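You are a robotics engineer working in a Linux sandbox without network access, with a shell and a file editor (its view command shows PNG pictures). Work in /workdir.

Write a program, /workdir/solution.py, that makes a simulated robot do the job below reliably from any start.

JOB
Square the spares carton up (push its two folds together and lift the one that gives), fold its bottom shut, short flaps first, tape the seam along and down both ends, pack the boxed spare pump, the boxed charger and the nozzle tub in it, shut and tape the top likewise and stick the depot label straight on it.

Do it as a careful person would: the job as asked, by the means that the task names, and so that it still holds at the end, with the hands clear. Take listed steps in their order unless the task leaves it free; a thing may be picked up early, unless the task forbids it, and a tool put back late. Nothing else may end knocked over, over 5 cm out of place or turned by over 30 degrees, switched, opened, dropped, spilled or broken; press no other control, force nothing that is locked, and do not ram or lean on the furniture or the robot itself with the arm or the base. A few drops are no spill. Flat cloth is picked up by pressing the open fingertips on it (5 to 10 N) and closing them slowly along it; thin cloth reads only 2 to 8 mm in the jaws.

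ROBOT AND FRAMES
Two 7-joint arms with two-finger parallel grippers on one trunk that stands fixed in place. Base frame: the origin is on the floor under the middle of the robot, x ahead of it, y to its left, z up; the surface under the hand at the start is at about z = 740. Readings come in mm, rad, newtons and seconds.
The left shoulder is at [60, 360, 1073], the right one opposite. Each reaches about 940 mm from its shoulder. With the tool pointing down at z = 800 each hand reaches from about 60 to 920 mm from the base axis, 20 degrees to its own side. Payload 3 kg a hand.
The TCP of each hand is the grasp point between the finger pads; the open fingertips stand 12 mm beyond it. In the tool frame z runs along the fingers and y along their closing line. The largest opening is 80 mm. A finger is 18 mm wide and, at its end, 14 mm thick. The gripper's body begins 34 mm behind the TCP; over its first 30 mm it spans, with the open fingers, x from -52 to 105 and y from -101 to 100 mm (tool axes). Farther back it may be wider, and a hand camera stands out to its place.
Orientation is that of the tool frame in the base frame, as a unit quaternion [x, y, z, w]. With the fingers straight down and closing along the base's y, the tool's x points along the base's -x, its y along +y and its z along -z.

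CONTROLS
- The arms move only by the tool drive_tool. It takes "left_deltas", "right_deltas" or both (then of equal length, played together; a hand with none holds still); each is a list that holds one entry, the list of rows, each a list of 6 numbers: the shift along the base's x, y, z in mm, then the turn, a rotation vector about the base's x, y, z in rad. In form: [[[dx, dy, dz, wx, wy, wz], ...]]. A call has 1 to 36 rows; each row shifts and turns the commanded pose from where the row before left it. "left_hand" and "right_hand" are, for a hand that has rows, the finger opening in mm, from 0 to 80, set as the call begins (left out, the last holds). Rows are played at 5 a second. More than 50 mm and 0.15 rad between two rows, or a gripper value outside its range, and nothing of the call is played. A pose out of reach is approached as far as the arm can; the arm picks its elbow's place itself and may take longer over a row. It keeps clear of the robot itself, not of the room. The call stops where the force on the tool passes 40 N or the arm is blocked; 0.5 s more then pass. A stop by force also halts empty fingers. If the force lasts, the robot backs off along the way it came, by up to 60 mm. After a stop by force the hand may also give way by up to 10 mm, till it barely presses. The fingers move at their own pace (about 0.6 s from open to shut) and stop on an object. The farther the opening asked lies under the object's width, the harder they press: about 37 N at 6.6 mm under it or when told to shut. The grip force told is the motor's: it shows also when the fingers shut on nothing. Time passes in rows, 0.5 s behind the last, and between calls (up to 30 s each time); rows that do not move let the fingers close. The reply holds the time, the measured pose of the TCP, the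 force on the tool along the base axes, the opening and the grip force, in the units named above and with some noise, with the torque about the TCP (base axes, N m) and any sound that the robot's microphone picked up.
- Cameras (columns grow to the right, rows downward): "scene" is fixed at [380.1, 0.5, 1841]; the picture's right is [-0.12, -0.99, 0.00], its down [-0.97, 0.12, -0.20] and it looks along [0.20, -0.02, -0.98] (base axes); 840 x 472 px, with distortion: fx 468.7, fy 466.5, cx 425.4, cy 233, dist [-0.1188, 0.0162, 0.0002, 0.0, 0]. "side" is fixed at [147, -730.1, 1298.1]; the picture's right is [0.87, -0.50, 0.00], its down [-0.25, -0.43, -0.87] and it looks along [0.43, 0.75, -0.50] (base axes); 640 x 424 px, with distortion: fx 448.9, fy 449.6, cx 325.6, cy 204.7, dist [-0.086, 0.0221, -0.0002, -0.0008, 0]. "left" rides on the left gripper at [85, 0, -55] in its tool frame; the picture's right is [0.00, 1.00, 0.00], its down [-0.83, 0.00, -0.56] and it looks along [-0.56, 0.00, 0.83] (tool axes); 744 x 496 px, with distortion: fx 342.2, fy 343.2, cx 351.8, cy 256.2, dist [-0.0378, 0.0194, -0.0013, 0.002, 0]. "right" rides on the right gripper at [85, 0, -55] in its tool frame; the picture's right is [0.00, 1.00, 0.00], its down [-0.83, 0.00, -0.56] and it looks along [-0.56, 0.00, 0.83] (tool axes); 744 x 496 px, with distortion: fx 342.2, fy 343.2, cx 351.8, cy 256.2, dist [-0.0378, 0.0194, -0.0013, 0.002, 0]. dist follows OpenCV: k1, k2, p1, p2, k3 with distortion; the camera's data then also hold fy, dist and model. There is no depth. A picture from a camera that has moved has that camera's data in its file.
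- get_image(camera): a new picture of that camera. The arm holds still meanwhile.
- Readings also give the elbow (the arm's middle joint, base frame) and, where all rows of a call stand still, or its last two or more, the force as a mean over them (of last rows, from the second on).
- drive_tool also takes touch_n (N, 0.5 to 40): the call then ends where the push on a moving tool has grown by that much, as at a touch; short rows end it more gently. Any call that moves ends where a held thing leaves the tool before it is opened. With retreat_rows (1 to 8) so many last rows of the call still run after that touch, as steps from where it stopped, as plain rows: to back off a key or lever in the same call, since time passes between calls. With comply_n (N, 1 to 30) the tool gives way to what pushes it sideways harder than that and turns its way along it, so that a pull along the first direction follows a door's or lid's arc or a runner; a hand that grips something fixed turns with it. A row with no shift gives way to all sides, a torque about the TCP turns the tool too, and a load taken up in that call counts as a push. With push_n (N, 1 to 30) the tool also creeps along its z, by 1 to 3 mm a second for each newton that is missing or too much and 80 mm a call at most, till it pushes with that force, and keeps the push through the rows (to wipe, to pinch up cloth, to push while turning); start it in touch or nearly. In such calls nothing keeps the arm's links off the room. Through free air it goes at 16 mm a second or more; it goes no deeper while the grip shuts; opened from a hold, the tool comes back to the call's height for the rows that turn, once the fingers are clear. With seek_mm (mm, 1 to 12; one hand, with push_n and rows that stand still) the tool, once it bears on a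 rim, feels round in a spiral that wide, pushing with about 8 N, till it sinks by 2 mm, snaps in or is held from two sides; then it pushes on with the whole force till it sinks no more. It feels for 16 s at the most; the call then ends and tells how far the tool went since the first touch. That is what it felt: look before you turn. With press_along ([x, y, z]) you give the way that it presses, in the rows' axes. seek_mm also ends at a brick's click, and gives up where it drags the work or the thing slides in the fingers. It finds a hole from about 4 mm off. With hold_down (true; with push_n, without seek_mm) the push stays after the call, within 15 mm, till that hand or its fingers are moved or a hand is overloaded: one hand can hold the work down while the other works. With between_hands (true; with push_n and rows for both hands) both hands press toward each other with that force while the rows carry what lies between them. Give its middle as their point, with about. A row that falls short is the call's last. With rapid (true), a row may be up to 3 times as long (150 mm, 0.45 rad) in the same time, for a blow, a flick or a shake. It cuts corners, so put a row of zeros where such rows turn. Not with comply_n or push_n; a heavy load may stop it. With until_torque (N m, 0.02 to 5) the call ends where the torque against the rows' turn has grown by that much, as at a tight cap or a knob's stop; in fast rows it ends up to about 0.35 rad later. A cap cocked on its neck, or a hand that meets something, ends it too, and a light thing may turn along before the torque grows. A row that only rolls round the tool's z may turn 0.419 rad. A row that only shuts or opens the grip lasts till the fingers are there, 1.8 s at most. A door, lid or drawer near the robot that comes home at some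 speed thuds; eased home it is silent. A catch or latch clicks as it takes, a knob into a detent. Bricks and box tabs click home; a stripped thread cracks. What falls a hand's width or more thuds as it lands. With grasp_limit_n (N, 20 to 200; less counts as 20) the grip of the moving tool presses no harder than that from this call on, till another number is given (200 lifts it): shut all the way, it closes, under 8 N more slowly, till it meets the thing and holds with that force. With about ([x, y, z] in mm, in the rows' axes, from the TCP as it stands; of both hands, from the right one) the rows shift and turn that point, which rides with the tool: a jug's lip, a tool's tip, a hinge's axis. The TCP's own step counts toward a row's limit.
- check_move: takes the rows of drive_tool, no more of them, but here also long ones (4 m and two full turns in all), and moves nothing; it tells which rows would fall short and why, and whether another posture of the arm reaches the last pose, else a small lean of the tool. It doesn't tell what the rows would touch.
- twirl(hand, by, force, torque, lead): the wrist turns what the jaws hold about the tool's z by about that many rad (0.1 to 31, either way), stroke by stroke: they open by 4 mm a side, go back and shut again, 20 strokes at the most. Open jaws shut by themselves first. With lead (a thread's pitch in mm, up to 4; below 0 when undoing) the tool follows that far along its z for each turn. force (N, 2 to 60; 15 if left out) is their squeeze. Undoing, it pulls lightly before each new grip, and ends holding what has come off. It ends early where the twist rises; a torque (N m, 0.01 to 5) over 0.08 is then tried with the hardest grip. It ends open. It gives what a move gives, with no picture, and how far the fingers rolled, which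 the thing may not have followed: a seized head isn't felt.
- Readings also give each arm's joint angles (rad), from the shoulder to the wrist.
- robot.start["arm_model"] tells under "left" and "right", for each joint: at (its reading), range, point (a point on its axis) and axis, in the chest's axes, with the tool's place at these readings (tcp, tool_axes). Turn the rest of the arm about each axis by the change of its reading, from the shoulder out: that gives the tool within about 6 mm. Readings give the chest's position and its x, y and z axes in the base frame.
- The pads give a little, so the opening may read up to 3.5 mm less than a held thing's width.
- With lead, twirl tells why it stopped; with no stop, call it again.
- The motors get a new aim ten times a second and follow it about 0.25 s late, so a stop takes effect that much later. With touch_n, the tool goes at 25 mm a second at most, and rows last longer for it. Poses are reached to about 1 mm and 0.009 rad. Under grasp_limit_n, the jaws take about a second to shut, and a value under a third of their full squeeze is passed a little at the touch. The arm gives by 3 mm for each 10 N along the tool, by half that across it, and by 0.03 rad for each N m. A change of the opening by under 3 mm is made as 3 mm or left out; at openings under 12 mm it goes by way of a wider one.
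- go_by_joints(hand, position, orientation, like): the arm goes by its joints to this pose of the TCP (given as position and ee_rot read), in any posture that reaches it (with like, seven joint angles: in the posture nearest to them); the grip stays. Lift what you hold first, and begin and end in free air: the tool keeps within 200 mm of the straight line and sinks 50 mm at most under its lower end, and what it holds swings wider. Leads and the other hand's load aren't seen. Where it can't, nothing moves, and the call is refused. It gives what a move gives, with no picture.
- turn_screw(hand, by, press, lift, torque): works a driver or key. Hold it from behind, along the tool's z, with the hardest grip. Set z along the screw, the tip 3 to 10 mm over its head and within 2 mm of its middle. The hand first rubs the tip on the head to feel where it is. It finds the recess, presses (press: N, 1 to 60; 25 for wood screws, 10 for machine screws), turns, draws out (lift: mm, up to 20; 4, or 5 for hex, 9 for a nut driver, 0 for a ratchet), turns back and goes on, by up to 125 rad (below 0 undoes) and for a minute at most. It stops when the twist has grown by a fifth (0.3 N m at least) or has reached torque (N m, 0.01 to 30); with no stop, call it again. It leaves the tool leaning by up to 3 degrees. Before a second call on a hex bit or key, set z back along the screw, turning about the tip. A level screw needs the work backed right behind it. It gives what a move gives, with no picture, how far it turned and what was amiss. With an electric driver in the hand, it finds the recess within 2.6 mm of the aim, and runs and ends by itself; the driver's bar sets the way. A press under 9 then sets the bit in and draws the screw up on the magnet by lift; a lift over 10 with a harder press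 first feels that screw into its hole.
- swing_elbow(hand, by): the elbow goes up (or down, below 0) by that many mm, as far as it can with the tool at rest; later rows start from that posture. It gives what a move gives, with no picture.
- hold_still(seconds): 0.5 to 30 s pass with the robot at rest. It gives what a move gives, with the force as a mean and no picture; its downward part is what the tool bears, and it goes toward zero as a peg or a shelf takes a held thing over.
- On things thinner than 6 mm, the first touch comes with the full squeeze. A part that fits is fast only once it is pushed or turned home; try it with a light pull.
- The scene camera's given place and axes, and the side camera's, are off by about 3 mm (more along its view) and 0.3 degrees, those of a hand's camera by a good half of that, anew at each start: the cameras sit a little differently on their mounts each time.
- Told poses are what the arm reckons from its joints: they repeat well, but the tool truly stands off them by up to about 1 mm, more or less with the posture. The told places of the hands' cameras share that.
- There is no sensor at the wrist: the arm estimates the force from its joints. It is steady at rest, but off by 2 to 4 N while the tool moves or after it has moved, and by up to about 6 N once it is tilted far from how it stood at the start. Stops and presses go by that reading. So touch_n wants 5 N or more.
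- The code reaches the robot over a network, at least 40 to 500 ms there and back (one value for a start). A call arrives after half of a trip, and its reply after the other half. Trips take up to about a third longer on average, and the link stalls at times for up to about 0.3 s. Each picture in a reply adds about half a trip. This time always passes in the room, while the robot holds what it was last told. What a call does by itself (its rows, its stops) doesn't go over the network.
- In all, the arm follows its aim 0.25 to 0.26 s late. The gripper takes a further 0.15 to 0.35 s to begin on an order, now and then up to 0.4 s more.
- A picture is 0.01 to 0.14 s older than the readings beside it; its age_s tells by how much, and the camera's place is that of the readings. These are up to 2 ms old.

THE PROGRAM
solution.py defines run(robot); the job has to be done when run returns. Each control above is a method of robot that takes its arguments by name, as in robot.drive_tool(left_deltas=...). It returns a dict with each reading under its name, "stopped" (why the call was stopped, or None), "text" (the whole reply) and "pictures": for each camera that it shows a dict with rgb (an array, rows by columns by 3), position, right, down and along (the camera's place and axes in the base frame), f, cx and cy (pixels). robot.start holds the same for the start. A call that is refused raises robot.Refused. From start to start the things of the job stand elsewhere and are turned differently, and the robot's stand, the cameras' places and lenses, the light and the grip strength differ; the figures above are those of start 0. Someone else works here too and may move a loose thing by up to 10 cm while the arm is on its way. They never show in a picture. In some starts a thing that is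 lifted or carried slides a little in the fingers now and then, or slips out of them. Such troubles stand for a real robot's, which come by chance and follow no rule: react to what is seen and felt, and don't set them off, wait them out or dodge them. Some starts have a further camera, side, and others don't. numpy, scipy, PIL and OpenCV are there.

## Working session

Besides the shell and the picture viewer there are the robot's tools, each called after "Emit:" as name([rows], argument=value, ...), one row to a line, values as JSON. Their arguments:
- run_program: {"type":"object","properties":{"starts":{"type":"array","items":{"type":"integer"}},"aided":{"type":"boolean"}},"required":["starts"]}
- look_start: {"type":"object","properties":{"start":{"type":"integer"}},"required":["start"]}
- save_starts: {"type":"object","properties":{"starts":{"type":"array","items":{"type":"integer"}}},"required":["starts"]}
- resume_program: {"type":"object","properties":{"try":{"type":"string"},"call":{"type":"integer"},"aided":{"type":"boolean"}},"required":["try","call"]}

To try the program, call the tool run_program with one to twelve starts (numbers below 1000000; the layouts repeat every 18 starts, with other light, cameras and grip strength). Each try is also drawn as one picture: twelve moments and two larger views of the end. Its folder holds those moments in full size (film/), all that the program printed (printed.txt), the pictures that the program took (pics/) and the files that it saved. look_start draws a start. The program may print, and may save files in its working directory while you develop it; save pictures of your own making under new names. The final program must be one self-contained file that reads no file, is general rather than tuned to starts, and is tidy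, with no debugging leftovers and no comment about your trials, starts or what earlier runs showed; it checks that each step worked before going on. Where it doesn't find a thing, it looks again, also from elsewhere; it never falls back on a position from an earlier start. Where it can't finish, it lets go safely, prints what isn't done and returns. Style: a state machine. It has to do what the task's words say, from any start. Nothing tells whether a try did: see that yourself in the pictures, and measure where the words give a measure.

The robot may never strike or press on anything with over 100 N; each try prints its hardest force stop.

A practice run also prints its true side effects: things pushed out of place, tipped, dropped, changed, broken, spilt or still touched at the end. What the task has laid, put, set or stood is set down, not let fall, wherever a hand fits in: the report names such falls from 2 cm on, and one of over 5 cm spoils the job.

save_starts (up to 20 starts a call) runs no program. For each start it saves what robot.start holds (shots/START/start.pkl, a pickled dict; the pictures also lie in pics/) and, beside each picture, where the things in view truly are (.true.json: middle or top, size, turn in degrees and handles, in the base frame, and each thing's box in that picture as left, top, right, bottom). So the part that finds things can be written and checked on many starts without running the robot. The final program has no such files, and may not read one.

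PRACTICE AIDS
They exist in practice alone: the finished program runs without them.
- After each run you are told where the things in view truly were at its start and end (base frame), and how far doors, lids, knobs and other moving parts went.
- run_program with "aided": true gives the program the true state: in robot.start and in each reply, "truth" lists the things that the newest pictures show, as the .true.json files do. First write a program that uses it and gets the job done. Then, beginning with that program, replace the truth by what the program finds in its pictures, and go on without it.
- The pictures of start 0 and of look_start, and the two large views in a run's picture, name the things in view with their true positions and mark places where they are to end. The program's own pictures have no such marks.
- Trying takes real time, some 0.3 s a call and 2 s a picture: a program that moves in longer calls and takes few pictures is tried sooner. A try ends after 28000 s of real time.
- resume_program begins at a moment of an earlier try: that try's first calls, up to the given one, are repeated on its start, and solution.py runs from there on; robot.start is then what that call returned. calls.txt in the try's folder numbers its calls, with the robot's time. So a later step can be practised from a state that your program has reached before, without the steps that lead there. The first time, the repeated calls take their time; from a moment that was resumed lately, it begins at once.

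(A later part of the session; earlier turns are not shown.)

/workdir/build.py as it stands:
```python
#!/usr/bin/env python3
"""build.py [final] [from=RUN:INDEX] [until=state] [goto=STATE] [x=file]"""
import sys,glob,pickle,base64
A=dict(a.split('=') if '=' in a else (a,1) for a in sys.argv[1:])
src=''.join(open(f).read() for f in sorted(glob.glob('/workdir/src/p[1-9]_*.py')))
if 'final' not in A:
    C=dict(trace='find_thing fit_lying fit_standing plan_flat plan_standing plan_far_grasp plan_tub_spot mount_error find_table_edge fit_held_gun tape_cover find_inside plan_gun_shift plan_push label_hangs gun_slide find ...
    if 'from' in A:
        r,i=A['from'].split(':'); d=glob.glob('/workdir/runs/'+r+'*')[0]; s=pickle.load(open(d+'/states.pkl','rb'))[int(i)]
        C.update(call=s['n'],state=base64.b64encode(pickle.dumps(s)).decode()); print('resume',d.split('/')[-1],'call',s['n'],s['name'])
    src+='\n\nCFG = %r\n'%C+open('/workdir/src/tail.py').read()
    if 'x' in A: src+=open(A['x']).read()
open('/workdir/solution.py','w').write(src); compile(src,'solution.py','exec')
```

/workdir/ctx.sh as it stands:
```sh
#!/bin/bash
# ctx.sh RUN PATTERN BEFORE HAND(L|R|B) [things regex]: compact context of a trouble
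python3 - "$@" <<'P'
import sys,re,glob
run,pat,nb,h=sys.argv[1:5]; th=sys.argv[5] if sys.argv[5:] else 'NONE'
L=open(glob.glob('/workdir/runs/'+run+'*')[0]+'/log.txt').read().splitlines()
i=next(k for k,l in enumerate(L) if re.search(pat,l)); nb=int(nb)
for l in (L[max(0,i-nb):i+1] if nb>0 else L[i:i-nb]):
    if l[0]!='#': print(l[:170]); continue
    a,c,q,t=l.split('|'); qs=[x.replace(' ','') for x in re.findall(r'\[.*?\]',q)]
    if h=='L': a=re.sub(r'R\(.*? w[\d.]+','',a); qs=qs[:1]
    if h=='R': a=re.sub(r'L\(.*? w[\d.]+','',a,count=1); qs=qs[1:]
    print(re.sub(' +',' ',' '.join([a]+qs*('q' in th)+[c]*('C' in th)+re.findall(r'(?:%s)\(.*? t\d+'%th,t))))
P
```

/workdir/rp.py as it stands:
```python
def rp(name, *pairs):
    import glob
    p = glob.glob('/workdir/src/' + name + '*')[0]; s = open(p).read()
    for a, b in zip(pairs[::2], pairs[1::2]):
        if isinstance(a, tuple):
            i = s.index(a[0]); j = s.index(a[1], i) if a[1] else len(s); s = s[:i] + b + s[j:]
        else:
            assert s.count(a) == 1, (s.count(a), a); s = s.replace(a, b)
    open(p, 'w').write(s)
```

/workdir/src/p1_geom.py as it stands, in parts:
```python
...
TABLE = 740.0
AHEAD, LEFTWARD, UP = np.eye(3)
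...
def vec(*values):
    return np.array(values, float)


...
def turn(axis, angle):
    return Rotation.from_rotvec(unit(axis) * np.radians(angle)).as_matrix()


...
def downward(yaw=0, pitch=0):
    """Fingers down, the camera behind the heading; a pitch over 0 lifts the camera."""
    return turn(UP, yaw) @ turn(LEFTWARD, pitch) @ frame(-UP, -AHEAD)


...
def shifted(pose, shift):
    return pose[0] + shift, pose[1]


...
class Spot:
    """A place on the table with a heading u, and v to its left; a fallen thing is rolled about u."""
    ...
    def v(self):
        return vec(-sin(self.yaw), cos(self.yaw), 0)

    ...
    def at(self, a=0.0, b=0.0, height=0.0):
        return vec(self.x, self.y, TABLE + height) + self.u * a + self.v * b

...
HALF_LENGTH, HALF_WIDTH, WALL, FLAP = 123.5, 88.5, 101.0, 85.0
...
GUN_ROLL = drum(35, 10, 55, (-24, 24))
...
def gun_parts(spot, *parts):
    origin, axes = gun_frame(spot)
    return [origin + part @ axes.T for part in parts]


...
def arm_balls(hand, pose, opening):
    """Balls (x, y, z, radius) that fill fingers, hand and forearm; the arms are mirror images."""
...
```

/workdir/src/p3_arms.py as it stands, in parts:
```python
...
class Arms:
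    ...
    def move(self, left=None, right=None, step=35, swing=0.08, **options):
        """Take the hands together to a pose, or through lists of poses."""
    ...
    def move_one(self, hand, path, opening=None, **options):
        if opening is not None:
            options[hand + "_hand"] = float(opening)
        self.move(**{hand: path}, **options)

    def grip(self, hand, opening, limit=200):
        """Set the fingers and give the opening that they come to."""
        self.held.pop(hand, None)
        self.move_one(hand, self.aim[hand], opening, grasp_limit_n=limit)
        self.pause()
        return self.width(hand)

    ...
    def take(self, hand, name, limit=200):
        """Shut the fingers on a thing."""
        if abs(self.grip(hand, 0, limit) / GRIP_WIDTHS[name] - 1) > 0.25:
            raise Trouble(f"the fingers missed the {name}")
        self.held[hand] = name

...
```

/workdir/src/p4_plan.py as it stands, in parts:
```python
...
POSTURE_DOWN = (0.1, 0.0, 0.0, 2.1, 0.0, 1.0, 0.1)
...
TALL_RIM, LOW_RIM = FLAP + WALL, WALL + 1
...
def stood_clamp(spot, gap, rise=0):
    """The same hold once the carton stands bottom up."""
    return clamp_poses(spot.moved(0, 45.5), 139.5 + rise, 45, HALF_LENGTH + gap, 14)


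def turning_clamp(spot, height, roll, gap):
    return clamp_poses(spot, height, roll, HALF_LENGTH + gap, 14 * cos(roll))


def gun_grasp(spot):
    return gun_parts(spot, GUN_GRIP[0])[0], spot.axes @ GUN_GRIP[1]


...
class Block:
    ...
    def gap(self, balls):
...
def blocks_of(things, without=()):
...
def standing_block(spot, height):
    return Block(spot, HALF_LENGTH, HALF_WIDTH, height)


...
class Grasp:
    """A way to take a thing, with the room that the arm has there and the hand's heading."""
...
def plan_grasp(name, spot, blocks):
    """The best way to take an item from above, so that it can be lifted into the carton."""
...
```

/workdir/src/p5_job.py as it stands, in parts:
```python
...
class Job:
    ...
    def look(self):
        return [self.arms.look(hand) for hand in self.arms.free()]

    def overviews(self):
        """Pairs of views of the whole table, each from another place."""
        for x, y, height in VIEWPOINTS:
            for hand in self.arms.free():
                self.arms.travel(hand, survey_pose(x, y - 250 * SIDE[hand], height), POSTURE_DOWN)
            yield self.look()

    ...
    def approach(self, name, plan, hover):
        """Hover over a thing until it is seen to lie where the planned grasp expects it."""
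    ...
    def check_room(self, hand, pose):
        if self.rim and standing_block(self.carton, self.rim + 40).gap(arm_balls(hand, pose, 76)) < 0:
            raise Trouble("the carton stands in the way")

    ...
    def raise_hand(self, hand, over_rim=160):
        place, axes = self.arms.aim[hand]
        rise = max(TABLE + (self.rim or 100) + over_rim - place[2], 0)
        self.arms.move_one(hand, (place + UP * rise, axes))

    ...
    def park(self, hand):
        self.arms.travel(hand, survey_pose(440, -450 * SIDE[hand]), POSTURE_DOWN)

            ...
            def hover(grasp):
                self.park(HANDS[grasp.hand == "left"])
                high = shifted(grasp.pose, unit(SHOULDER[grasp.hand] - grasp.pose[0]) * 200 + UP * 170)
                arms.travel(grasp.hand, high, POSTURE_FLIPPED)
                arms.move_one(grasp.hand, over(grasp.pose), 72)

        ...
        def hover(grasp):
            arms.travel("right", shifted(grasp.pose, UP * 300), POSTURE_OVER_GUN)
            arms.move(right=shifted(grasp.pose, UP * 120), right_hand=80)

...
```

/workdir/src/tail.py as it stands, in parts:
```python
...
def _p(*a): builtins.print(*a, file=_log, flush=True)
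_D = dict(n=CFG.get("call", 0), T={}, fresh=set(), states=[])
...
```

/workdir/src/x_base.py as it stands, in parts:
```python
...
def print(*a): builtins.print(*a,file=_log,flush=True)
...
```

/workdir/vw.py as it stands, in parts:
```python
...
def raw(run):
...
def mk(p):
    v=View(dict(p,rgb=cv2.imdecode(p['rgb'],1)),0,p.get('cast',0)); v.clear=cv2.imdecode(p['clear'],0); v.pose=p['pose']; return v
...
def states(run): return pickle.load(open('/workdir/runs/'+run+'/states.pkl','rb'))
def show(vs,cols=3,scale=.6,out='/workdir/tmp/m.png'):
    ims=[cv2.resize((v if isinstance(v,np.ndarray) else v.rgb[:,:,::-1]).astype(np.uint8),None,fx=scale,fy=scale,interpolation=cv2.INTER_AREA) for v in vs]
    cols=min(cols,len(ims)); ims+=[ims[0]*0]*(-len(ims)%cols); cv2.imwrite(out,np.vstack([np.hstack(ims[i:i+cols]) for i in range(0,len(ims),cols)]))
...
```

```bash
cd /workdir && cat > tmp/k10.py <<'P'
from vw import *
import re,kin
def dec(v): return Spot(*v[1:])
seen=set()
for d in sorted(glob.glob('runs/073*')+glob.glob('runs/074*')):
    k=int(d.split('start')[1])%18
    if k in seen: continue
    seen.add(k)
    j=[s for s in states(d[5:]) if s['name']=='turn_over'][0]['job']; th={n:dec(v) for n,v in j['things'].items()}; c=dec(j['carton'])
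    l=[l for l in open(d+'/log.txt') if 'turn_over:8' in l][0]; q=eval(re.findall(r'\[.*?\]',l.split('|')[2])[1])
    t,r,P,A=kin.fk('right',q); B=arm_balls('right',turning_clamp(c,111,-180,-7.5)[1],64); bl=blocks_of(th)
    ax=A[5]*np.sign(A[5]@(B[-5,:3]-B[-6,:3]))
    real=np.array([(*(P[5]+80*ax),52)])
    B2=arm_balls('right',stood_clamp(c,0)[1],64)
    print(k,real[0,:3].round(),B[-5,:3].round(),'real gap %d model %d stood %d'%(min(b.gap(real) for b in bl),min(b.gap(B) for b in bl),min(b.gap(B2) for b in bl)),ax.round(2))
P
python3 tmp/k10.py
```

```text
6 [ 602. -540. 1008.] [ 631. -513. 1019.] real gap 160 model 59 stood 47 [0.26 0.36 0.9 ]
16 [ 626. -458. 1018.] [ 581. -455. 1018.] real gap 172 model 62 stood 59 [0.83 0.27 0.49]
17 [ 626. -498. 1004.] [ 654. -477. 1017.] real gap 158 model 53 stood 70 [0.25 0.34 0.91]
0 [ 628. -412. 1018.] [ 615. -412. 1018.] real gap 168 model 44 stood 43 [0.55 0.41 0.72]
1 [ 612. -507. 1005.] [ 640. -484. 1018.] real gap 155 model 53 stood 77 [0.25 0.35 0.9 ]
2 [ 623. -469. 1020.] [ 577. -473. 1018.] real gap 169 model 53 stood 60 [0.83 0.27 0.49]
4 [ 634. -464. 1019.] [ 623. -461. 1018.] real gap 174 model 64 stood 94 [0.56 0.42 0.72]
9 [ 609. -516. 1006.] [ 639. -490. 1018.] real gap 158 model 55 stood 78 [0.24 0.35 0.91]
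11 [ 629. -523. 1005.] [ 654. -505. 1018.] real gap 160 model 37 stood 55 [0.28 0.35 0.89]
12 [ 629. -479. 1008.] [ 654. -456. 1017.] real gap 168 model 59 stood 70 [0.24 0.35 0.9 ]
10 [ 631. -483. 1008.] [ 656. -463. 1017.] real gap 158 model 50 stood 70 [0.25 0.34 0.91]
13 [ 658. -441. 1025.] [ 611. -446. 1016.] real gap 175 model 59 stood 67 [0.78 0.29 0.55]
14 [ 619. -550. 1020.] [ 610. -547. 1019.] real gap 169 model 47 stood 74 [0.6  0.43 0.68]
15 [ 664. -481. 1010.] [ 682. -466. 1016.] real gap 160 model 45 stood 40 [0.25 0.35 0.9 ]
3 [ 633. -475. 1020.] [ 588. -472. 1018.] real gap 173 model 70 stood 60 [0.81 0.28 0.51]
```

```bash
cd /workdir && cat > tmp/k10.py <<'P'
from vw import *
import re,kin
def dec(v): return Spot(*v[1:])
seen=set()
for d in sorted(glob.glob('runs/073*')+glob.glob('runs/074*')):
    k=int(d.split('start')[1])%18
    if k in seen: continue
    seen.add(k)
    j=[s for s in states(d[5:]) if s['name']=='take_gun'][0]['job']; th={n:dec(v) for n,v in j['things'].items()}; c=dec(j['carton'])
    l=[l for l in open(d+'/log.txt') if 'take_gun:11' in l][0]; q=eval(re.findall(r'\[.*?\]',l.split('|')[2])[1])
    t,r,P,A=kin.fk('right',q); B=arm_balls('right',gun_grasp(th['gun']),76); bl=standing_block(c,TALL_RIM+40)
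    s=np.sign(kin.fk('right',POSTURE_DOWN)[3][5][1])
    real=np.array([(*(P[5]+80*s*A[5]),52),(*P[5],50)])
    B7=B+(0,70,0,0)
    print(k,(P[5]-t).round(),(real[0,:3]-t).round(),'model',(B[-6,:3]-t).round(),(B[-5,:3]-t).round(),'real gap %d model %d hand %d | +70: %d hand %d'%(bl.gap(real),bl.gap(B),bl.gap(B[:-5]),bl.gap(B7),bl.gap(B7[:-5])))
P
python3 tmp/k10.py
```

```text
6 [-136.  -25.  177.] [-168.   48.  163.] model [-133.   61.  171.] [-91. 129. 179.] real gap 158 model 57 hand 134 | +70: -11 hand 69
16 [-121.  -48.  184.] [-173.   10.  165.] model [-144.   28.  172.] [-129.  107.  172.] real gap 119 model 26 hand 102 | +70: -42 hand 33
17 [-134.  -43.  176.] [-144.   36.  187.] model [-123.   14.  187.] [-82.  79. 209.] real gap 169 model 136 hand 194 | +70: 72 hand 124
0 [-114.  -71.  181.] [-173.  -19.  164.] model [-142.   25.  173.] [-115.  100.  183.] real gap 187 model 55 hand 108 | +70: -1 hand 43
1 [-138.  -40.  173.] [-151.   39.  181.] model [-123.   25.  187.] [-76.  86. 208.] real gap 170 model 120 hand 180 | +70: 51 hand 113
2 [-132.  -50.  175.] [-168.   21.  169.] model [-132.   33.  181.] [-95. 103. 197.] real gap 157 model 72 hand 139 | +70: 3 hand 70
4 [-132.  -38.  178.] [-171.   30.  164.] model [-134.   50.  175.] [-95. 120. 183.] real gap 193 model 86 hand 165 | +70: 18 hand 98
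9 [-138.  -34.  174.] [-166.   40.  167.] model [-130.   45.  179.] [-90. 112. 192.] real gap 157 model 72 hand 145 | +70: 2 hand 77
11 [-136.  -46.  173.] [-166.   29.  170.] model [-134.   28.  180.] [-101.  100.  194.] real gap 93 model 23 hand 91 | +70: -41 hand 21
12 [-135.  -44.  175.] [-169.   28.  167.] model [-140.   30.  176.] [-110.  103.  186.] real gap 140 model 70 hand 140 | +70: 5 hand 70
10 [-136.  -45.  174.] [-154.   32.  179.] model [-124.   24.  186.] [-81.  88. 207.] real gap 180 model 112 hand 169 | +70: 43 hand 100
13 [-135.  -47.  174.] [-167.   26.  169.] model [-134.   29.  180.] [-99.  99. 195.] real gap 188 model 111 hand 179 | +70: 42 hand 110
14 [-142.  -27.  173.] [-156.   51.  173.] model [-123.   48.  182.] [-72. 106. 200.] real gap 133 model 60 hand 126 | +70: -9 hand 60
15 [-132.  -53.  175.] [-151.   24.  183.] model [-122.   10.  189.] [-84.  77. 210.] real gap 162 model 107 hand 165 | +70: 39 hand 100
3 [-131.  -53.  175.] [-153.   23.  182.] model [-124.   15.  188.] [-87.  83. 209.] real gap 169 model 123 hand 180 | +70: 54 hand 111
```

```bash
cd /workdir; python3 - <<'P'
from rp import rp
rp('p4','Grasp("right", shifted(gun_grasp(things["gun"]), LEFTWARD * 70))','Grasp("right", gun_grasp(things["gun"]))')
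rp('p5','''        self.check_room("right", shifted(pose, LEFTWARD * 50))
''','')
P
python3 tmp/k9.py | sed 's/tub.*old[^|]*//'
```

```text
0 | T(523,-155,-80)(538,-140,-79) | P(538,-170,-90)(540,-170,-89) l49/20 l74/66 r29/0 | L(523,-155,-68)(508,-144,-68)
1 | T(538,-215,-68)(539,-216,-68) | P(538,-200,-80)(539,-201,-80) l79/-60 l29/54 r26/40 | L(508,-230,-68)(508,-233,-68)
2 | T(543,-170,-80)(542,-168,-79) | P(528,-200,-90)(528,-168,-90) l46/52 l61/-70 r19/160 | L(558,-155,-68)(557,-156,-68)
3 | T(545,-170,-80)(549,-169,-79) | P(530,-200,-90)(535,-170,-90) l123/37 l16/39 r20/120 | L(560,-170,-68)(560,-173,-68)
4 | T(525,-170,-68)(523,-169,-68) | P(480,-260,-80)(478,-261,-80) l25/-57 l79/22 l21/-180 | L(540,-185,-68)(540,-187,-68)
5 | T(560,-200,-68)(560,-200,-68) | P(530,-230,-80)(532,-230,-80) l18/-193 shift(530,-170,-90) l107/-2 r20/120 | L(545,-230,-68)(544,-233,-68)
6 | T(525,-230,-68)(524,-227,-67) | P(525,-230,-68)(525,-228,-68) l48/-11 l59/-19 r31/0 | L(525,-230,-68)(526,-230,-68)
7 | T(558,-200,-68)(558,-199,-68) | P(558,-185,-68)(558,-185,-67) l59/69 l43/-30 r21/-20 | L(558,-185,-68)(558,-187,-68)
8 | T(558,-185,-68)(555,-183,-67) | P(558,-200,-68)(557,-184,-68) l74/-45 l16/-61 r20/140 | L(558,-200,-68)(559,-188,-68)
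9 | T(538,-200,-68)(538,-199,-68) | P(538,-170,-90)(540,-171,-90) l35/-84 l14/-152 r20/0 | L(538,-185,-68)(538,-187,-67)
10 | T(558,-170,-68)(559,-171,-67) | P(528,-185,-90)(543,-170,-80) l17/-80 l65/9 r21/120 | L(558,-170,-68)(559,-171,-68)
11 | T(558,-215,-68)(558,-216,-67) | P(528,-215,-90)(528,-214,-90) l31/12 l139/-66 r20/-40 | L(558,-185,-68)(557,-186,-67)
12 | T(558,-170,-68)(557,-168,-67) | P(543,-200,-80)(543,-198,-80) l47/-53 l14/-82 r22/140 | L(558,-185,-68)(558,-185,-68)
13 | T(575,-140,-80)(576,-140,-79) | P(530,-170,-90)(529,-171,-89) l61/-88 l16/-139 r20/120 | L(560,-170,-68)(560,-173,-68)
14 | T(508,-260,-68)(508,-259,-68) | P(523,-185,-90)(524,-185,-90) l74/6 l25/-82 r30/0 | L(538,-185,-68)(538,-186,-68)
15 | T(595,-170,-68)(596,-171,-67) | P(595,-155,-68)(595,-141,-67) l31/-19 shift(580,-155,-90) l-7/-112 r21/-60 | L(610,-155,-68)(610,-157,-67)
16 | T(545,-155,-80)(546,-155,-79) | P(545,-185,-80)(532,-170,-90) l33/2 l81/55 r20/120 | L(560,-155,-68)(559,-171,-68)
17 | T(558,-185,-68)(558,-185,-67) | P(558,-170,-68)(559,-186,-67) l56/-56 l49/66 r24/-60 | L(558,-170,-68)(558,-188,-67)
```

```bash
cd /workdir && for r in 104:pump 108:charger 110:pump; do it=${r#*:}; ./ctx.sh 074_start${r%:*} "TROUBLE pack" 3 L $it | grep -v TROUBLE| cut -c1-130;  ./ctx.sh 074_start${r%:*} "TROUBLE pack" -40 L $it | grep -E "find_inside|find_thing $it|^==" | head -5 | cut -c1-100; done; grep -h -E "find_thing gun.*roll" runs/0[67]*/log.txt | grep -oE "roll -?[0-9]+" | sort | uniq -c; grep -l "flip_gun" runs/*/log.txt
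```

```text
#384 852s pack:17 L(513,213,781) f(-3,1,1) w51.5 pump(515,214,763) y6 t0
#385 854s pack:22 L(514,213,938) f(0,1,0) w42.7 heard: thud pump(515,213,763) y6 t0
!STOP stopped in row 9 (left hand): the held thing left the tool; the commanded pose is now the measured one
== 33 recover call 385 grip 0.0
== 34 repack call 402 grip 0.1
  >405 find_inside carton None ('(610,-185,792)', -90.0, 90) 0.0s
  >409 find_thing pump S(512.7,211.1,6.5) ('(515,213,763)', 6.0, 0) 3.2s
== 35 place call 414 grip 0.0
#220 492s pack:17 L(475,335,772) f(0,2,0) w47.3 charger(476,336,759) y66 t0
#221 494s pack:22 L(475,336,852) f(-1,1,0) w20.9 charger(476,337,759) y66 t0
!STOP stopped in row 5 (left hand): the held thing left the tool; the commanded pose is now the measured one
== 21 recover call 221 grip 0.1
== 22 repack call 238 grip 0.0
  >241 find_inside carton None ('(626,-172,792)', -90.0, 90) 0.0s
  >245 find_thing charger S(475.3,336.5,66.0) ('(476,337,759)', 66.0, 0) 2.6s
== 23 place call 250 grip 0.1
#157 411s pack:17 L(562,158,780) f(1,-1,-1) w51.3 pump(562,158,763) y-128 t0
#158 412s pack:22 L(562,158,858) f(0,1,0) w45.3 pump(563,157,763) y-128 t0
!STOP stopped in row 5 (left hand): the held thing left the tool; the commanded pose is now the measured one
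== 16 recover call 158 grip 0.0
== 17 repack call 175 grip 0.2
  >178 find_inside carton None ('(615,-171,792)', -90.0, 90) 0.0s
  >182 find_thing pump S(562.1,157.4,52.0) ('(563,157,763)', -128.0, 0) 3.0s
== 18 place call 187 grip 0.1
     11 roll -90
     14 roll 90
```

```bash
cd /workdir && ./build.py && python3 mock.py 4 && ./build.py from=074_start107:23 until=fold
```

```text
['299:0', '452:7', '402:12x', '405:4']
resume 074_start107 call 254 recover
```

Emit:
resume_program(try="074_start107", call=254, aided=true)

```text
start 107: the program ran to its end; ended at 833 s after 80 calls; force stops 0; side effects: none; picture: runs/076_start107/film.png
truly, at the start (base frame, mm): spares carton middle [654.0, -130.0, 742.0], turned -66.0 degrees; boxed spare pump middle [505.0, 96.0, 763.0], turned -56.0 degrees; spares carton inside top [613.0, -148.0, 828.0], turned -66.0 degrees; boxed charger middle [563.0, 239.0, 759.0], turned 66.0 degrees; nozzle tub middle [878.0, -17.0, 759.0], turned 66.0 degrees; depot label middle [746.0, 140.0, 815.0], turned -115.0 degrees; label feeder middle [769.0, 129.0, 777.0], turned -115.0 degrees; spares carton left bottom flap middle [558.0, -134.0, 749.0], turned to 0.0 degrees (shut 90.0, open 0.0); spares carton front bottom flap middle [568.0, -168.0, 742.0], turned to 0.0 degrees (shut 90.0, open 0.0); spares carton back bottom flap middle [637.0, -323.0, 752.0], turned to 0.0 degrees (shut 90.0, open 0.0); spares carton left wall middle [640.0, -98.0, 749.0], turned to 2.0 degrees (shut 90.0, open 0.0); spares carton left top flap middle [722.0, -62.0, 749.0], turned to 0.0 degrees (shut 90.0, open 0.0); spares carton right bottom flap middle [655.0, -354.0, 745.0], turned to -0.0 degrees (shut 90.0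, open 0.0); spares carton back wall middle [723.0, -285.0, 752.0], turned to 178.0 degrees (shut 90.0, open 0.0); spares carton front top flap middle [740.0, -92.0, 742.0], turned to 0.0 degrees (shut 90.0, open 0.0); label roll middle [958.0, 305.0, 778.0], turned -91.0 degrees
truly, at the end (base frame, mm): spares carton middle [640.0, -155.0, 792.0], turned -69.0 degrees; boxed spare pump middle [606.0, -264.0, 770.0], turned 17.0 degrees; spares carton inside top [559.0, -186.0, 748.0], turned -69.0 degrees; boxed charger middle [541.0, -98.0, 766.0], turned 25.0 degrees; nozzle tub middle [572.0, -179.0, 762.0], turned -80.0 degrees; depot label middle [742.0, 140.0, 815.0], turned -121.0 degrees; spares carton right top flap middle [604.0, -300.0, 882.0], turned to -0.0 degrees (shut 90.0, open 0.0); spares carton left top flap middle [514.0, -73.0, 882.0], turned to 0.0 degrees (shut 90.0, open 0.0); spares carton right wall middle [603.0, -300.0, 792.0], turned to 89.9 degrees (shut 90.0, open 0.0); spares carton left wall middle [514.0, -73.0, 792.0], turned to 89.9 degrees (shut 90.0, open 0.0); red tape gun middle [697.0, -550.0, 769.0], turned 36.0 degrees; spares carton front top flap middle [639.0, -155.0, 886.0], turned to 0.6 degrees (shut 90.0, open 0.0); spares carton back top flap middle [479.0, -218.0, 886.0], turned to 1.3 degrees (shut 90.0, open 0.0); spares carton right bottom flap middle [588.0, -260.0, 745.0], turned to 89.7 degrees (shut 90.0, open 0.0); spares carton left bottom flap middle [530.0, -113.0, 745.0], turned to 89.7 degrees (shut 90.0, open 0.0); spares carton back wall middle [478.0, -218.0, 792.0], turned to 90.1 degrees (shut 90.0, open 0.0)
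truly, parts that move: spares carton left bottom flap turns from 90 (shut) to 0 (open) degrees: 0 at the start, 0 to 89.8 on the way, 89.7 at the end; spares carton front bottom flap turns from 90 (shut) to 0 (open) degrees: 0 at the start, 0 to 90.1 on the way, 90 at the end; spares carton back bottom flap turns from 90 (shut) to 0 (open) degrees: 0 at the start, 0 to 90.1 on the way, 90 at the end; spares carton left wall turns from 90 (shut) to 0 (open) degrees: 2 at the start, 2 to 89.9 on the way, 89.9 at the end; spares carton left top flap turns from 90 (shut) to 0 (open) degrees: 0 at the start, 0 to 0 on the way, 0 at the end; spares carton right bottom flap turns from 90 (shut) to 0 (open) degrees: -0 at the start, -0 to 89.8 on the way, 89.7 at the end; spares carton back wall turns from 90 (shut) to 0 (open) degrees: 178 at the start, 90.1 to 178 on the way, 90.1 at the end; spares carton front top flap turns from 90 (shut) to 0 (open) degrees: 0 at the start, 0 to 0.6 on the way, 0.6 at the end
```

```bash
cd /workdir && ./build.py from=074_start100:36 until=take_label
```

```text
resume 074_start100 call 418 recover
```

Emit:
resume_program(try="074_start100", call=418, aided=true)

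```text
start 100: the program ran to its end; ended at 1155 s after 71 calls; force stops 1, the hardest at 40 N; side effects: none; picture: runs/077_start100/film.png
truly, at the start (base frame, mm): spares carton middle [673.0, -68.0, 742.0], turned -89.0 degrees; boxed spare pump middle [656.0, 326.0, 763.0], turned -80.0 degrees; spares carton inside top [629.0, -69.0, 828.0], turned -89.0 degrees; boxed charger middle [548.0, 338.0, 759.0], turned 9.0 degrees; nozzle tub middle [837.0, -241.0, 759.0], turned -174.0 degrees; depot label middle [659.0, 138.0, 815.0], turned -85.0 degrees; spares carton back bottom flap middle [583.0, -240.0, 752.0], turned to 0.0 degrees (shut 90.0, open 0.0); spares carton right bottom flap middle [588.0, -275.0, 745.0], turned to -0.0 degrees (shut 90.0, open 0.0); spares carton back wall middle [677.0, -238.0, 752.0], turned to 178.0 degrees (shut 90.0, open 0.0); spares carton right wall middle [677.0, -273.0, 745.0], turned to 2.0 degrees (shut 90.0, open 0.0); spares carton front bottom flap middle [579.0, -70.0, 742.0], turned to 0.0 degrees (shut 90.0, open 0.0); label feeder middle [685.0, 140.0, 777.0], turned -85.0 degrees; spares carton left bottom flap middle [582.0, -35.0, 749.0], turned to 0.0 degrees (shut 90.0, open 0.0); spares carton back top flap middle [771.0, -236.0, 752.0], turned to 0.0 degrees (shut 90.0, open 0.0); spares carton right top flap middle [767.0, -271.0, 745.0], turned to -0.0 degrees (shut 90.0, open 0.0); spares carton left wall middle [672.0, -33.0, 749.0], turned to 2.0 degrees (shut 90.0, open 0.0)
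truly, at the end (base frame, mm): spares carton middle [639.0, -137.0, 792.0], turned -68.0 degrees; boxed spare pump middle [586.0, -246.0, 770.0], turned 8.0 degrees; spares carton inside top [558.0, -169.0, 748.0], turned -68.0 degrees; boxed charger middle [542.0, -80.0, 766.0], turned 26.0 degrees; nozzle tub middle [575.0, -167.0, 762.0], turned 83.0 degrees; depot label middle [659.0, 138.0, 815.0], turned -85.0 degrees; spares carton left top flap middle [529.0, -97.0, 839.0], turned to 90.0 degrees (shut 90.0, open 0.0); spares carton right top flap middle [588.0, -243.0, 839.0], turned to 90.0 degrees (shut 90.0, open 0.0); spares carton left wall middle [513.0, -57.0, 792.0], turned to 89.7 degrees (shut 90.0, open 0.0); spares carton right wall middle [604.0, -283.0, 792.0], turned to 89.7 degrees (shut 90.0, open 0.0); red tape gun middle [639.0, -540.0, 769.0], turned 30.0 degrees; spares carton front top flap middle [599.0, -153.0, 843.0], turned to 90.3 degrees (shut 90.0, open 0.0); spares carton back top flap middle [518.0, -186.0, 843.0], turned to 90.3 degrees (shut 90.0, open 0.0); spares carton left bottom flap middle [529.0, -97.0, 745.0], turned to 89.7 degrees (shut 90.0, open 0.0); spares carton right bottom flap middle [588.0, -243.0, 745.0], turned to 89.7 degrees (shut 90.0, open 0.0); label feeder middle [685.0, 140.0, 777.0], turned -85.0 degrees
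truly, parts that move: spares carton back bottom flap turns from 90 (shut) to 0 (open) degrees: 0 at the start, -2.6 to 90.3 on the way, 90 at the end; spares carton right bottom flap turns from 90 (shut) to 0 (open) degrees: -0 at the start, -0 to 100.9 on the way, 89.7 at the end; spares carton back wall turns from 90 (shut) to 0 (open) degrees: 178 at the start, 50.4 to 178 on the way, 90.3 at the end; spares carton right wall turns from 90 (shut) to 0 (open) degrees: 2 at the start, 2 to 129.6 on the way, 89.7 at the end; spares carton front bottom flap turns from 90 (shut) to 0 (open) degrees: 0 at the start, 0 to 90.3 on the way, 90 at the end; spares carton left bottom flap turns from 90 (shut) to 0 (open) degrees: 0 at the start, 0 to 100.1 on the way, 89.7 at the end; spares carton back top flap turns from 90 (shut) to 0 (open) degrees: 0 at the start, 0 to 90.3 on the way, 90.3 at the end; spares carton right top flap turns from 90 (shut) to 0 (open) degrees: -0 at the start, -0 to 100.8 on the way, 90 at the end
Trouble in RESTORE_GUN: stopped in row 24 (right hand): the force on the tool passed its limit at 40 N (the readings are from after the stop); the commanded pose is now the measured one
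```

```bash
cd /workdir && ./ctx.sh 077_start100 'TROUBLE restore' 6 R 'gun' | cut -c1-150; ./ctx.sh 077_start100 'TROUBLE restore' -70 R 'gun' | grep -E "topple|shift|handling|>|==" | cut -c1-150; grep -h -A1 "topple_gun" runs/07[0-4]*/log.txt | grep -E "topple|STOP" | cut -d'|' -f1,4 | sed -E 's/L\(.*R\(/R(/; s/(pump|charger|tub|label)\([^)]*\) y-?[0-9]+ t[0-9]+//g' | cut -c1-150
```

```text
#438 1045s park:1 R(656,-412,1004) f(-1,2,-1) w79.8 gun(727,-517,789) y114 t90
#439 1050s hover:3 R(749,-563,1036) f(0,0,-1) w79.8 gun(727,-517,789) y114 t90
#440 1052s hover:5 R(749,-563,937) f(0,0,2) w76.0 gun(727,-517,789) y114 t90
  >441 find_thing gun S(726.1,-510.9,114.0 roll -90) ('(727,-517,789)', 114.0, 90) 0.6s
#442 1058s topple_gun:4 R(674,-496,841) f(-2,-1,5) w9.5 gun(730,-516,791) y112 t86
!STOP stopped in row 24 (right hand): the force on the tool passed its limit at 40 N (the readings are from after the stop); the commanded pose is now
!TROUBLE restore_gun stopped in row 24 (right hand): the force on the tool passed its limit at 40 N (the readings are from after the stop); the comman
== 3 recover call 442 grip 0.0
  >456 find_thing gun S(725.1,-510.5,114.0 roll -90) ('(727,-517,789)', 114.0, 90) 1.9s
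  >461 fit_standing carton S(558.8,-171.6,-68.3) [89.2 89.3 90. ] ('(639,-137,792)', -68.0, 90) 0.2s
== 4 place call 461 grip 0.0
  >461 plan_standing  S(558.8,-171.6,-68.3) 0.0s
== 5 restore_gun call 461 grip 0.0
  >461 plan_gun_shift  G(right (748,-562,766) gap 71 yaw 113) 0.0s
  >465 find_thing gun S(725.9,-510.2,113.5 roll -90) ('(727,-517,789)', 114.0, 90) 0.5s
#466 1110s topple_gun:4 R(721,-475,902) f(0,0,-1) w0.0 gun(806,-486,769) y81 t0
#467 1111s topple_gun:4 R(712,-478,939) f(1,-1,-1) w0.0 gun(806,-486,769) y81 t0
  >467 plan_gun_shift  G(right (827,-527,766) gap 9 yaw 113) 0.0s
  >471 find_thing gun S(806.8,-483.7,81.5) ('(806,-486,769)', 81.0, 0) 0.3s
  >472 plan_gun_shift  G(right (810,-570,766) gap 10 yaw 81) 0.0s
  >476 find_thing gun S(807.2,-483.6,82.0) ('(806,-486,769)', 81.0, 0) 0.3s
#477 1127s shift_gun:4 R(810,-570,766) f(-1,1,1) w60.0 gun(806,-486,769) y81 t0
#478 1129s handling_gun:3 R(810,-570,766) f(0,0,1) w22.0 g(34,1,23) gun(805,-486,769) y81 t0
#479 1130s handling_gun:3 R(810,-570,766) f(0,-2,1) w22.0 g(34,2,24) gun(805,-486,769) y82 t0
#480 1138s shift_gun:6 R(573,-598,797) f(-1,0,0) w22.0 g(41,3,10) gun(639,-540,785) y29 t6
#481 1140s shift_gun:6 R(573,-598,771) f(-5,2,9) w22.0 g(39,2,20) gun(639,-540,769) y30 t0
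#482 1142s handling_gun:8 R(573,-598,771) f(0,-1,0) w60.0 gun(639,-540,769) y30 t0
#483 1143s handling_gun:8 R(573,-598,771) f(0,-1,0) w60.0 gun(639,-540,769) y30 t0
#484 1145s shift_gun:8 R(573,-597,1016) f(-1,0,-1) w60.0 gun(639,-540,769) y30 t0
== 6 check_tape call 484 grip 0.2
  >489 fit_standing carton S(558.3,-169.6,-68.4) [89.2 89.3 90. ] ('(639,-137,792)', -68.0, 90) 0.3s
  >489 tape_cover  [0.7 0.7 0.7 0.7 0.7 0.7 0.8] 0.0s
== 7 place call 489 grip 0.1
  >489 plan_standing  S(558.3,-169.6,-68.4) 2.0s
== 8 take_label call 489 grip 0.1
#355 759s topple_gun:4 R(710,-586,922) f(-1,-1,-1) w0.0 |     gun(644,-583,786) y67 t90
#356 760s topple_gun:4 R(713,-589,940) f(0,0,-1) w0.0 |     gun(644,-583,786) y67 t90
#412 841s topple_gun:4 R(653,-550,922) f(-1,-2,-2) w0.0 |     gun(589,-568,786) y89 t90
#413 842s topple_gun:4 R(656,-552,940) f(0,0,-1) w0.0 |     gun(589,-568,786) y89 t90
#423 859s topple_gun:4 R(582,-532,904) f(0,0,-2) w0.0 |     gun(535,-572,786) y109 t90
#424 861s topple_gun:4 R(592,-532,939) f(-1,-2,-2) w0.0 |     gun(535,-572,786) y109 t90
#434 879s topple_gun:4 R(516,-541,904) f(1,-2,-1) w0.0 |     gun(486,-596,786) y129 t90
#435 881s topple_gun:4 R(525,-539,940) f(1,0,-3) w0.0 |     gun(486,-596,786) y129 t90
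#445 899s topple_gun:4 R(458,-573,903) f(0,-2,-2) w0.0 |     gun(425,-652,769) y141 t0
#446 900s topple_gun:4 R(465,-567,939) f(1,-2,-1) w0.0 |     gun(425,-652,769) y141 t0
#162 369s topple_gun:4 R(615,-665,904) f(0,-1,-2) w0.0 |     gun(698,-682,769) y74 t0
#163 371s topple_gun:4 R(606,-668,938) f(-1,-1,-2) w0.0 |     gun(698,-682,769) y74 t0
#245 540s topple_gun:4 R(639,-528,903) f(2,-1,0) w0.0 |     gun(705,-579,769) y49 t0
#246 542s topple_gun:4 R(630,-527,939) f(1,-2,-1) w0.0 |     gun(705,-579,769) y49 t0
```

```bash
cd /workdir && python3 - <<'P'
from rp import rp
rp('p5','''        way = np.sign(spot.roll)
        self.arms.move(right=[(spot.at(35, way * b, height), axes) for b, height in (
            (-58, 170), (-58, 100), (25, 100), (0, 200))], right_hand=0, step=10)
''','''        way, top = np.sign(spot.roll), gun_parts(spot, GUN_ROLL)[0][:, 2].max() - TABLE
        self.arms.move(right=[(spot.at(35, way * b, top + up), axes) for b, up in (
            (-62, 60), (-62, -10), (-5, 8), (35, 8), (0, 90))], right_hand=0, step=12)
''')
P
grep -E '^==' runs/073_start73/log.txt | grep restore; ./build.py from=074_start100:36 until=check_tape
```

```text
== 29 restore_gun call 350 grip 0.2
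== 32 restore_gun call 407 grip 0.1
resume 074_start100 call 418 recover
```

Emit:
resume_program(try="074_start100", call=418, aided=true)

```text
start 100: the program ran to its end; ended at 1094 s after 41 calls; force stops 0; side effects: none; picture: runs/078_start100/film.png
truly, at the start (base frame, mm): spares carton middle [673.0, -68.0, 742.0], turned -89.0 degrees; boxed spare pump middle [656.0, 326.0, 763.0], turned -80.0 degrees; spares carton inside top [629.0, -69.0, 828.0], turned -89.0 degrees; boxed charger middle [548.0, 338.0, 759.0], turned 9.0 degrees; nozzle tub middle [837.0, -241.0, 759.0], turned -174.0 degrees; depot label middle [659.0, 138.0, 815.0], turned -85.0 degrees; spares carton back bottom flap middle [583.0, -240.0, 752.0], turned to 0.0 degrees (shut 90.0, open 0.0); spares carton right bottom flap middle [588.0, -275.0, 745.0], turned to -0.0 degrees (shut 90.0, open 0.0); spares carton back wall middle [677.0, -238.0, 752.0], turned to 178.0 degrees (shut 90.0, open 0.0); spares carton right wall middle [677.0, -273.0, 745.0], turned to 2.0 degrees (shut 90.0, open 0.0); spares carton front bottom flap middle [579.0, -70.0, 742.0], turned to 0.0 degrees (shut 90.0, open 0.0); label feeder middle [685.0, 140.0, 777.0], turned -85.0 degrees; spares carton left bottom flap middle [582.0, -35.0, 749.0], turned to 0.0 degrees (shut 90.0, open 0.0); spares carton back top flap middle [771.0, -236.0, 752.0], turned to 0.0 degrees (shut 90.0, open 0.0); spares carton right top flap middle [767.0, -271.0, 745.0], turned to -0.0 degrees (shut 90.0, open 0.0); spares carton left wall middle [672.0, -33.0, 749.0], turned to 2.0 degrees (shut 90.0, open 0.0)
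truly, at the end (base frame, mm): spares carton middle [639.0, -138.0, 792.0], turned -68.0 degrees; depot label middle [659.0, 138.0, 815.0], turned -85.0 degrees; red tape gun middle [636.0, -541.0, 769.0], turned 29.0 degrees; spares carton right wall middle [604.0, -284.0, 792.0], turned to 89.7 degrees (shut 90.0, open 0.0); spares carton right top flap middle [588.0, -244.0, 839.0], turned to 90.0 degrees (shut 90.0, open 0.0); spares carton back top flap middle [518.0, -187.0, 843.0], turned to 90.3 degrees (shut 90.0, open 0.0)
truly, parts that move: spares carton back bottom flap turns from 90 (shut) to 0 (open) degrees: 0 at the start, 0 to 90 on the way, 90 at the end; spares carton right bottom flap turns from 90 (shut) to 0 (open) degrees: -0 at the start, -0 to -0 on the way, -0 at the end; spares carton back wall turns from 90 (shut) to 0 (open) degrees: 178 at the start, 90.3 to 178 on the way, 90.3 at the end; spares carton right wall turns from 90 (shut) to 0 (open) degrees: 2 at the start, 2 to 89.7 on the way, 89.7 at the end; spares carton front bottom flap turns from 90 (shut) to 0 (open) degrees: 0 at the start, 0 to 90 on the way, 90 at the end; spares carton left bottom flap turns from 90 (shut) to 0 (open) degrees: 0 at the start, 0 to 0 on the way, 0 at the end; spares carton back top flap turns from 90 (shut) to 0 (open) degrees: 0 at the start, 0 to 90.3 on the way, 90.3 at the end; spares carton right top flap turns from 90 (shut) to 0 (open) degrees: -0 at the start, -0 to 90 on the way, 90 at the end
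```

```bash
cd /workdir && ./build.py from=073_start73:29 until=check_tape
```

```text
resume 073_start73 call 350 restore_gun
```

Emit:
resume_program(try="073_start73", call=350, aided=true)

```text
start 73: the program ran to its end; ended at 781 s after 21 calls; force stops 0; side effects: none; picture: runs/079_start73/film.png
truly, at the start (base frame, mm): spares carton middle [561.0, -194.0, 742.0], turned -91.0 degrees; boxed spare pump middle [461.0, 113.0, 763.0], turned -61.0 degrees; spares carton inside top [516.0, -193.0, 828.0], turned -91.0 degrees; boxed charger middle [592.0, 45.0, 759.0], turned -126.0 degrees; nozzle tub middle [777.0, -110.0, 759.0], turned 144.0 degrees; depot label middle [770.0, 47.0, 815.0], turned -66.0 degrees; spares carton back bottom flap middle [464.0, -362.0, 752.0], turned to 0.0 degrees (shut 90.0, open 0.0); spares carton front bottom flap middle [467.0, -192.0, 742.0], turned to 0.0 degrees (shut 90.0, open 0.0); spares carton left bottom flap middle [471.0, -157.0, 749.0], turned to 0.0 degrees (shut 90.0, open 0.0); spares carton back wall middle [558.0, -364.0, 752.0], turned to 178.0 degrees (shut 90.0, open 0.0); spares carton right bottom flap middle [468.0, -398.0, 745.0], turned to -0.0 degrees (shut 90.0, open 0.0); spares carton left wall middle [561.0, -159.0, 749.0], turned to 2.0 degrees (shut 90.0, open 0.0); spares carton right wall middle [557.0, -399.0, 745.0], turned to 2.0 degrees (shut 90.0, open 0.0); spares carton back top flap middle [652.0, -365.0, 752.0], turned to 0.0 degrees (shut 90.0, open 0.0); spares carton front top flap middle [654.0, -195.0, 742.0], turned to 0.0 degrees (shut 90.0, open 0.0); spares carton left top flap middle [651.0, -160.0, 749.0], turned to 0.0 degrees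 (shut 90.0, open 0.0)
truly, at the end (base frame, mm): spares carton middle [579.0, -232.0, 792.0], turned -80.0 degrees; boxed spare pump middle [526.0, -331.0, 770.0], turned 4.0 degrees; spares carton inside top [494.0, -246.0, 748.0], turned -80.0 degrees; boxed charger middle [493.0, -150.0, 766.0], turned -169.0 degrees; nozzle tub middle [510.0, -242.0, 762.0], turned 154.0 degrees; depot label middle [770.0, 47.0, 815.0], turned -66.0 degrees; red tape gun middle [637.0, -567.0, 769.0], turned 27.0 degrees; spares carton right wall middle [514.0, -367.0, 792.0], turned to 89.9 degrees (shut 90.0, open 0.0); spares carton right top flap middle [507.0, -324.0, 841.0], turned to 87.2 degrees (shut 90.0, open 0.0); spares carton front top flap middle [549.0, -237.0, 873.0], turned to 45.3 degrees (shut 90.0, open 0.0); spares carton right bottom flap middle [507.0, -324.0, 745.0], turned to 89.7 degrees (shut 90.0, open 0.0); spares carton back top flap middle [440.0, -256.0, 872.0], turned to 48.2 degrees (shut 90.0, open 0.0)
truly, parts that move: spares carton back bottom flap turns from 90 (shut) to 0 (open) degrees: 0 at the start, -2.3 to 90.3 on the way, 90 at the end; spares carton front bottom flap turns from 90 (shut) to 0 (open) degrees: 0 at the start, 0 to 90.3 on the way, 90 at the end; spares carton left bottom flap turns from 90 (shut) to 0 (open) degrees: 0 at the start, 0 to 99.1 on the way, 89.7 at the end; spares carton back wall turns from 90 (shut) to 0 (open) degrees: 178 at the start, 50.5 to 178 on the way, 90.1 at the end; spares carton right bottom flap turns from 90 (shut) to 0 (open) degrees: -0 at the start, -0 to 101.1 on the way, 89.7 at the end; spares carton left wall turns from 90 (shut) to 0 (open) degrees: 2 at the start, 2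 to 129.5 on the way, 89.9 at the end; spares carton right wall turns from 90 (shut) to 0 (open) degrees: 2 at the start, 2 to 129.5 on the way, 89.9 at the end; spares carton back top flap turns from 90 (shut) to 0 (open) degrees: 0 at the start, 0 to 90.2 on the way, 48.2 at the end
```

```bash
cd /workdir && grep -h -E "topple_gun|STOP|find_thing gun|shift_gun" runs/07[89]*/log.txt | cut -d'|' -f1,4 | sed -E 's/L\(.*R\(/R(/; s/(pump|charger|tub|label)\([^)]*\) y-?[0-9]+ t[0-9]+//g' | cut -c1-150
```

```text
  >433 find_thing gun S(681.7,-505.7,99.2 roll -90) ('(682,-511,789)', 99.0, 90) 1.9s
  >442 find_thing gun S(682.3,-504.7,99.0 roll -90) ('(682,-511,789)', 99.0, 90) 0.7s
#443 1062s topple_gun:4 R(677,-471,940) f(0,0,-1) w0.0 |  gun(766,-501,769) y67 t0
  >447 find_thing gun S(767.6,-499.6,67.2) ('(766,-501,769)', 67.0, 0) 0.3s
  >452 find_thing gun S(768.0,-499.7,67.0) ('(766,-501,769)', 67.0, 0) 0.3s
#453 1078s shift_gun:4 R(760,-557,766) f(0,0,1) w59.7 |  gun(766,-501,769) y67 t0
#456 1089s shift_gun:6 R(597,-582,766) f(2,0,-4) w22.0 g(6,2,15) |  gun(635,-541,769) y29 t0
#459 1094s shift_gun:8 R(598,-582,1016) f(1,0,-1) w60.0 |  gun(636,-541,769) y29 t0
  >354 find_thing gun S(689.6,-614.7,46.6 roll 90) ('(689,-615,786)', 47.0, 90) 0.8s
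#355 758s topple_gun:4 R(714,-589,945) f(0,-1,-1) w0.0 |     gun(631,-565,769) y57 t0
  >359 find_thing gun S(632.3,-565.1,57.1) ('(631,-565,769)', 57.0, 0) 0.3s
  >364 find_thing gun S(632.9,-564.3,57.3) ('(631,-565,769)', 57.0, 0) 0.3s
#365 770s shift_gun:4 R(616,-620,767) f(0,0,0) w59.8 |     gun(631,-565,769) y57 t0
#368 777s shift_gun:6 R(596,-606,767) f(-1,-1,-2) w22.1 g(8,1,15) |     gun(637,-567,769) y27 t0
#371 781s shift_gun:8 R(596,-606,1016) f(0,-1,-2) w60.2 |     gun(637,-567,769) y27 t0
```

```bash
cd /workdir && grep -E '^== [0-9]+ pack' runs/074_start106/log.txt | head -1; cat > src/x_a.py <<'P'
def experiment(job):
    arms = job.arms
    blocks = [standing_block(job.carton, LOW_RIM + FLAP)]
    for name, drop, roll in (("pump", vec(600, 170, 860), 90), ("charger", vec(560, 300, 860), -90), ("tub", vec(770, -280, 870), 90)):
        g = job.approach(name, lambda s: plan_grasp(name, s, blocks), lambda g: job.hover(g, 110))
        arms.move_one(g.hand, g.pose, step=12)
        arms.take(g.hand, name, 20)
        arms.move_one(g.hand, shifted(g.pose, UP * 130))
        if name == "tub":
            arms.move_one(g.hand, (drop + UP * 60, downward(60, 8)))
            arms.move_one(g.hand, (vec(760, -260, 830), downward(80, -60)))
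        else:
            arms.move_one(g.hand, (drop + UP * 60, downward(0, 8)))
            arms.move_one(g.hand, (drop, turn(AHEAD, -80) @ downward(0, 8)))
        arms.grip(g.hand, 80)
        job.raise_hand(g.hand)
        job.park(g.hand)
    for views in job.overviews():
        pass
    for name, full in (("pump", "boxed spare pump"), ("charger", "boxed charger"), ("tub", "nozzle tub")):
        t = _D["T"][full]; _p("TRUTH", name, {k: t[k] for k in ("centre", "yaw", "tilt")})
        g = plan_grasp(name, Spot(*t["centre"][:2], t["yaw"]), blocks)
        job.hover(g, 110); arms.look(g.hand); job.raise_hand(g.hand)
P
./build.py from=074_start106:15 x=src/x_a.py
```

```text
== 15 pack call 156 grip 0.1
resume 074_start106 call 156 pack
```

Emit:
resume_program(try="074_start106", call=156, aided=true)

```text
start 106: the program ran to its end; ended at 533 s after 78 calls; force stops 0; side effects: sc pump was dropped, not set down; sc charger was dropped, not set down; sc nozzles was dropped, not set down; boxed spare pump was let fall 9 cm into its place; boxed charger was let fall 7 cm into its place; nozzle tub was let fall 6 cm into its place; picture: runs/080_start106/film.png
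truly, at the start (base frame, mm): spares carton middle [610.0, -107.0, 742.0], turned -84.0 degrees; boxed spare pump middle [620.0, 175.0, 763.0], turned -1.0 degrees; spares carton inside top [566.0, -111.0, 828.0], turned -84.0 degrees; boxed charger middle [563.0, 286.0, 759.0], turned -125.0 degrees; nozzle tub middle [803.0, -146.0, 759.0], turned 87.0 degrees; depot label middle [767.0, 147.0, 815.0], turned -79.0 degrees; spares carton back bottom flap middle [533.0, -285.0, 752.0], turned to 0.0 degrees (shut 90.0, open 0.0); spares carton back wall middle [627.0, -276.0, 752.0], turned to 178.0 degrees (shut 90.0, open 0.0); spares carton front bottom flap middle [517.0, -116.0, 742.0], turned to 0.0 degrees (shut 90.0, open 0.0); spares carton left bottom flap middle [517.0, -81.0, 749.0], turned to 0.0 degrees (shut 90.0, open 0.0); spares carton left wall middle [606.0, -72.0, 749.0], turned to 2.0 degrees (shut 90.0, open 0.0); spares carton back top flap middle [720.0, -266.0, 752.0], turned to 0.0 degrees (shut 90.0, open 0.0); label feeder middle [793.0, 152.0, 777.0], turned -79.0 degrees; spares carton front top flap middle [703.0, -97.0, 742.0], turned to 0.0 degrees (shut 90.0, open 0.0); spares carton left top flap middle [696.0, -63.0, 749.0], turned to 0.0 degrees (shut 90.0, open 0.0); red tape gun middle [691.0, -466.0, 769.0], turned -12.0 degrees
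truly, at the end (base frame, mm): spares carton middle [619.0, -171.0, 792.0], turned -90.0 degrees; boxed spare pump middle [606.0, 130.0, 763.0], turned -3.0 degrees; spares carton inside top [532.0, -170.0, 748.0], turned -90.0 degrees; boxed charger middle [569.0, 264.0, 759.0], turned 175.0 degrees; nozzle tub middle [762.0, -259.0, 764.0], turned -6.0 degrees; depot label middle [767.0, 147.0, 815.0], turned -79.0 degrees; spares carton front top flap middle [618.0, -171.0, 886.0], turned to 0.6 degrees (shut 90.0, open 0.0); spares carton right top flap middle [531.0, -292.0, 882.0], turned to -0.0 degrees (shut 90.0, open 0.0); spares carton right wall middle [531.0, -292.0, 792.0], turned to 89.9 degrees (shut 90.0, open 0.0); red tape gun middle [694.0, -465.0, 769.0], turned -12.0 degrees; spares carton front bottom flap middle [575.0, -170.0, 742.0], turned to 90.2 degrees (shut 90.0, open 0.0); spares carton left top flap middle [532.0, -48.0, 882.0], turned to 0.0 degrees (shut 90.0, open 0.0); spares carton right bottom flap middle [531.0, -249.0, 746.0], turned to 89.9 degrees (shut 90.0, open 0.0); spares carton back top flap middle [446.0, -170.0, 886.0], turned to 1.3 degrees (shut 90.0, open 0.0); leaflet middle [1018.0, -47.0, 873.0], turned -86.0 degrees; spares carton left wall middle [532.0, -48.0, 792.0], turned to 89.9 degrees (shut 90.0, open 0.0)
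truly, parts that move: spares carton back bottom flap turns from 90 (shut) to 0 (open) degrees: 0 at the start, -2.5 to 90.3 on the way, 90.2 at the end; spares carton back wall turns from 90 (shut) to 0 (open) degrees: 178 at the start, 49.8 to 178 on the way, 90.1 at the end; spares carton front bottom flap turns from 90 (shut) to 0 (open) degrees: 0 at the start, 0 to 90.3 on the way, 90.2 at the end; spares carton left bottom flap turns from 90 (shut) to 0 (open) degrees: 0 at the start, 0 to 100.8 on the way, 89.9 at the end; spares carton left wall turns from 90 (shut) to 0 (open) degrees: 2 at the start, 2 to 130.2 on the way, 89.9 at the end; spares carton back top flap turns from 90 (shut) to 0 (open) degrees: 0 at the start, -0.6 to 3.8 on the way, 1.3 at the end; spares carton front top flap turns from 90 (shut) to 0 (open) degrees: 0 at the start, -1.8 to 2.1 on the way, 0.6 at the end; spares carton left top flap turns from 90 (shut) to 0 (open) degrees: 0 at the start, 0 to 0 on the way, 0 at the end
```

```bash
cd /workdir && grep -E "TRUTH|^!" runs/080*/log.txt; python3 - <<'P'
from vw import *
R=raw('080_start106'); k=sorted(R); print(k)
show([mk(R[n]) for n in k[3:5]+k[-3:]],3,.56)
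P
```

```text
TRUTH pump {'centre': [606.0, 130.0, 763.0], 'yaw': -3.0, 'tilt': 0}
TRUTH charger {'centre': [569.0, 264.0, 759.0], 'yaw': 175.0, 'tilt': 0}
TRUTH tub {'centre': [762.0, -259.0, 764.0], 'yaw': -6.0, 'tilt': 87}
[160, 165, 179, 193, 206, 207, 210, 211, 214, 215, 218, 219, 223, 228, 233]
```

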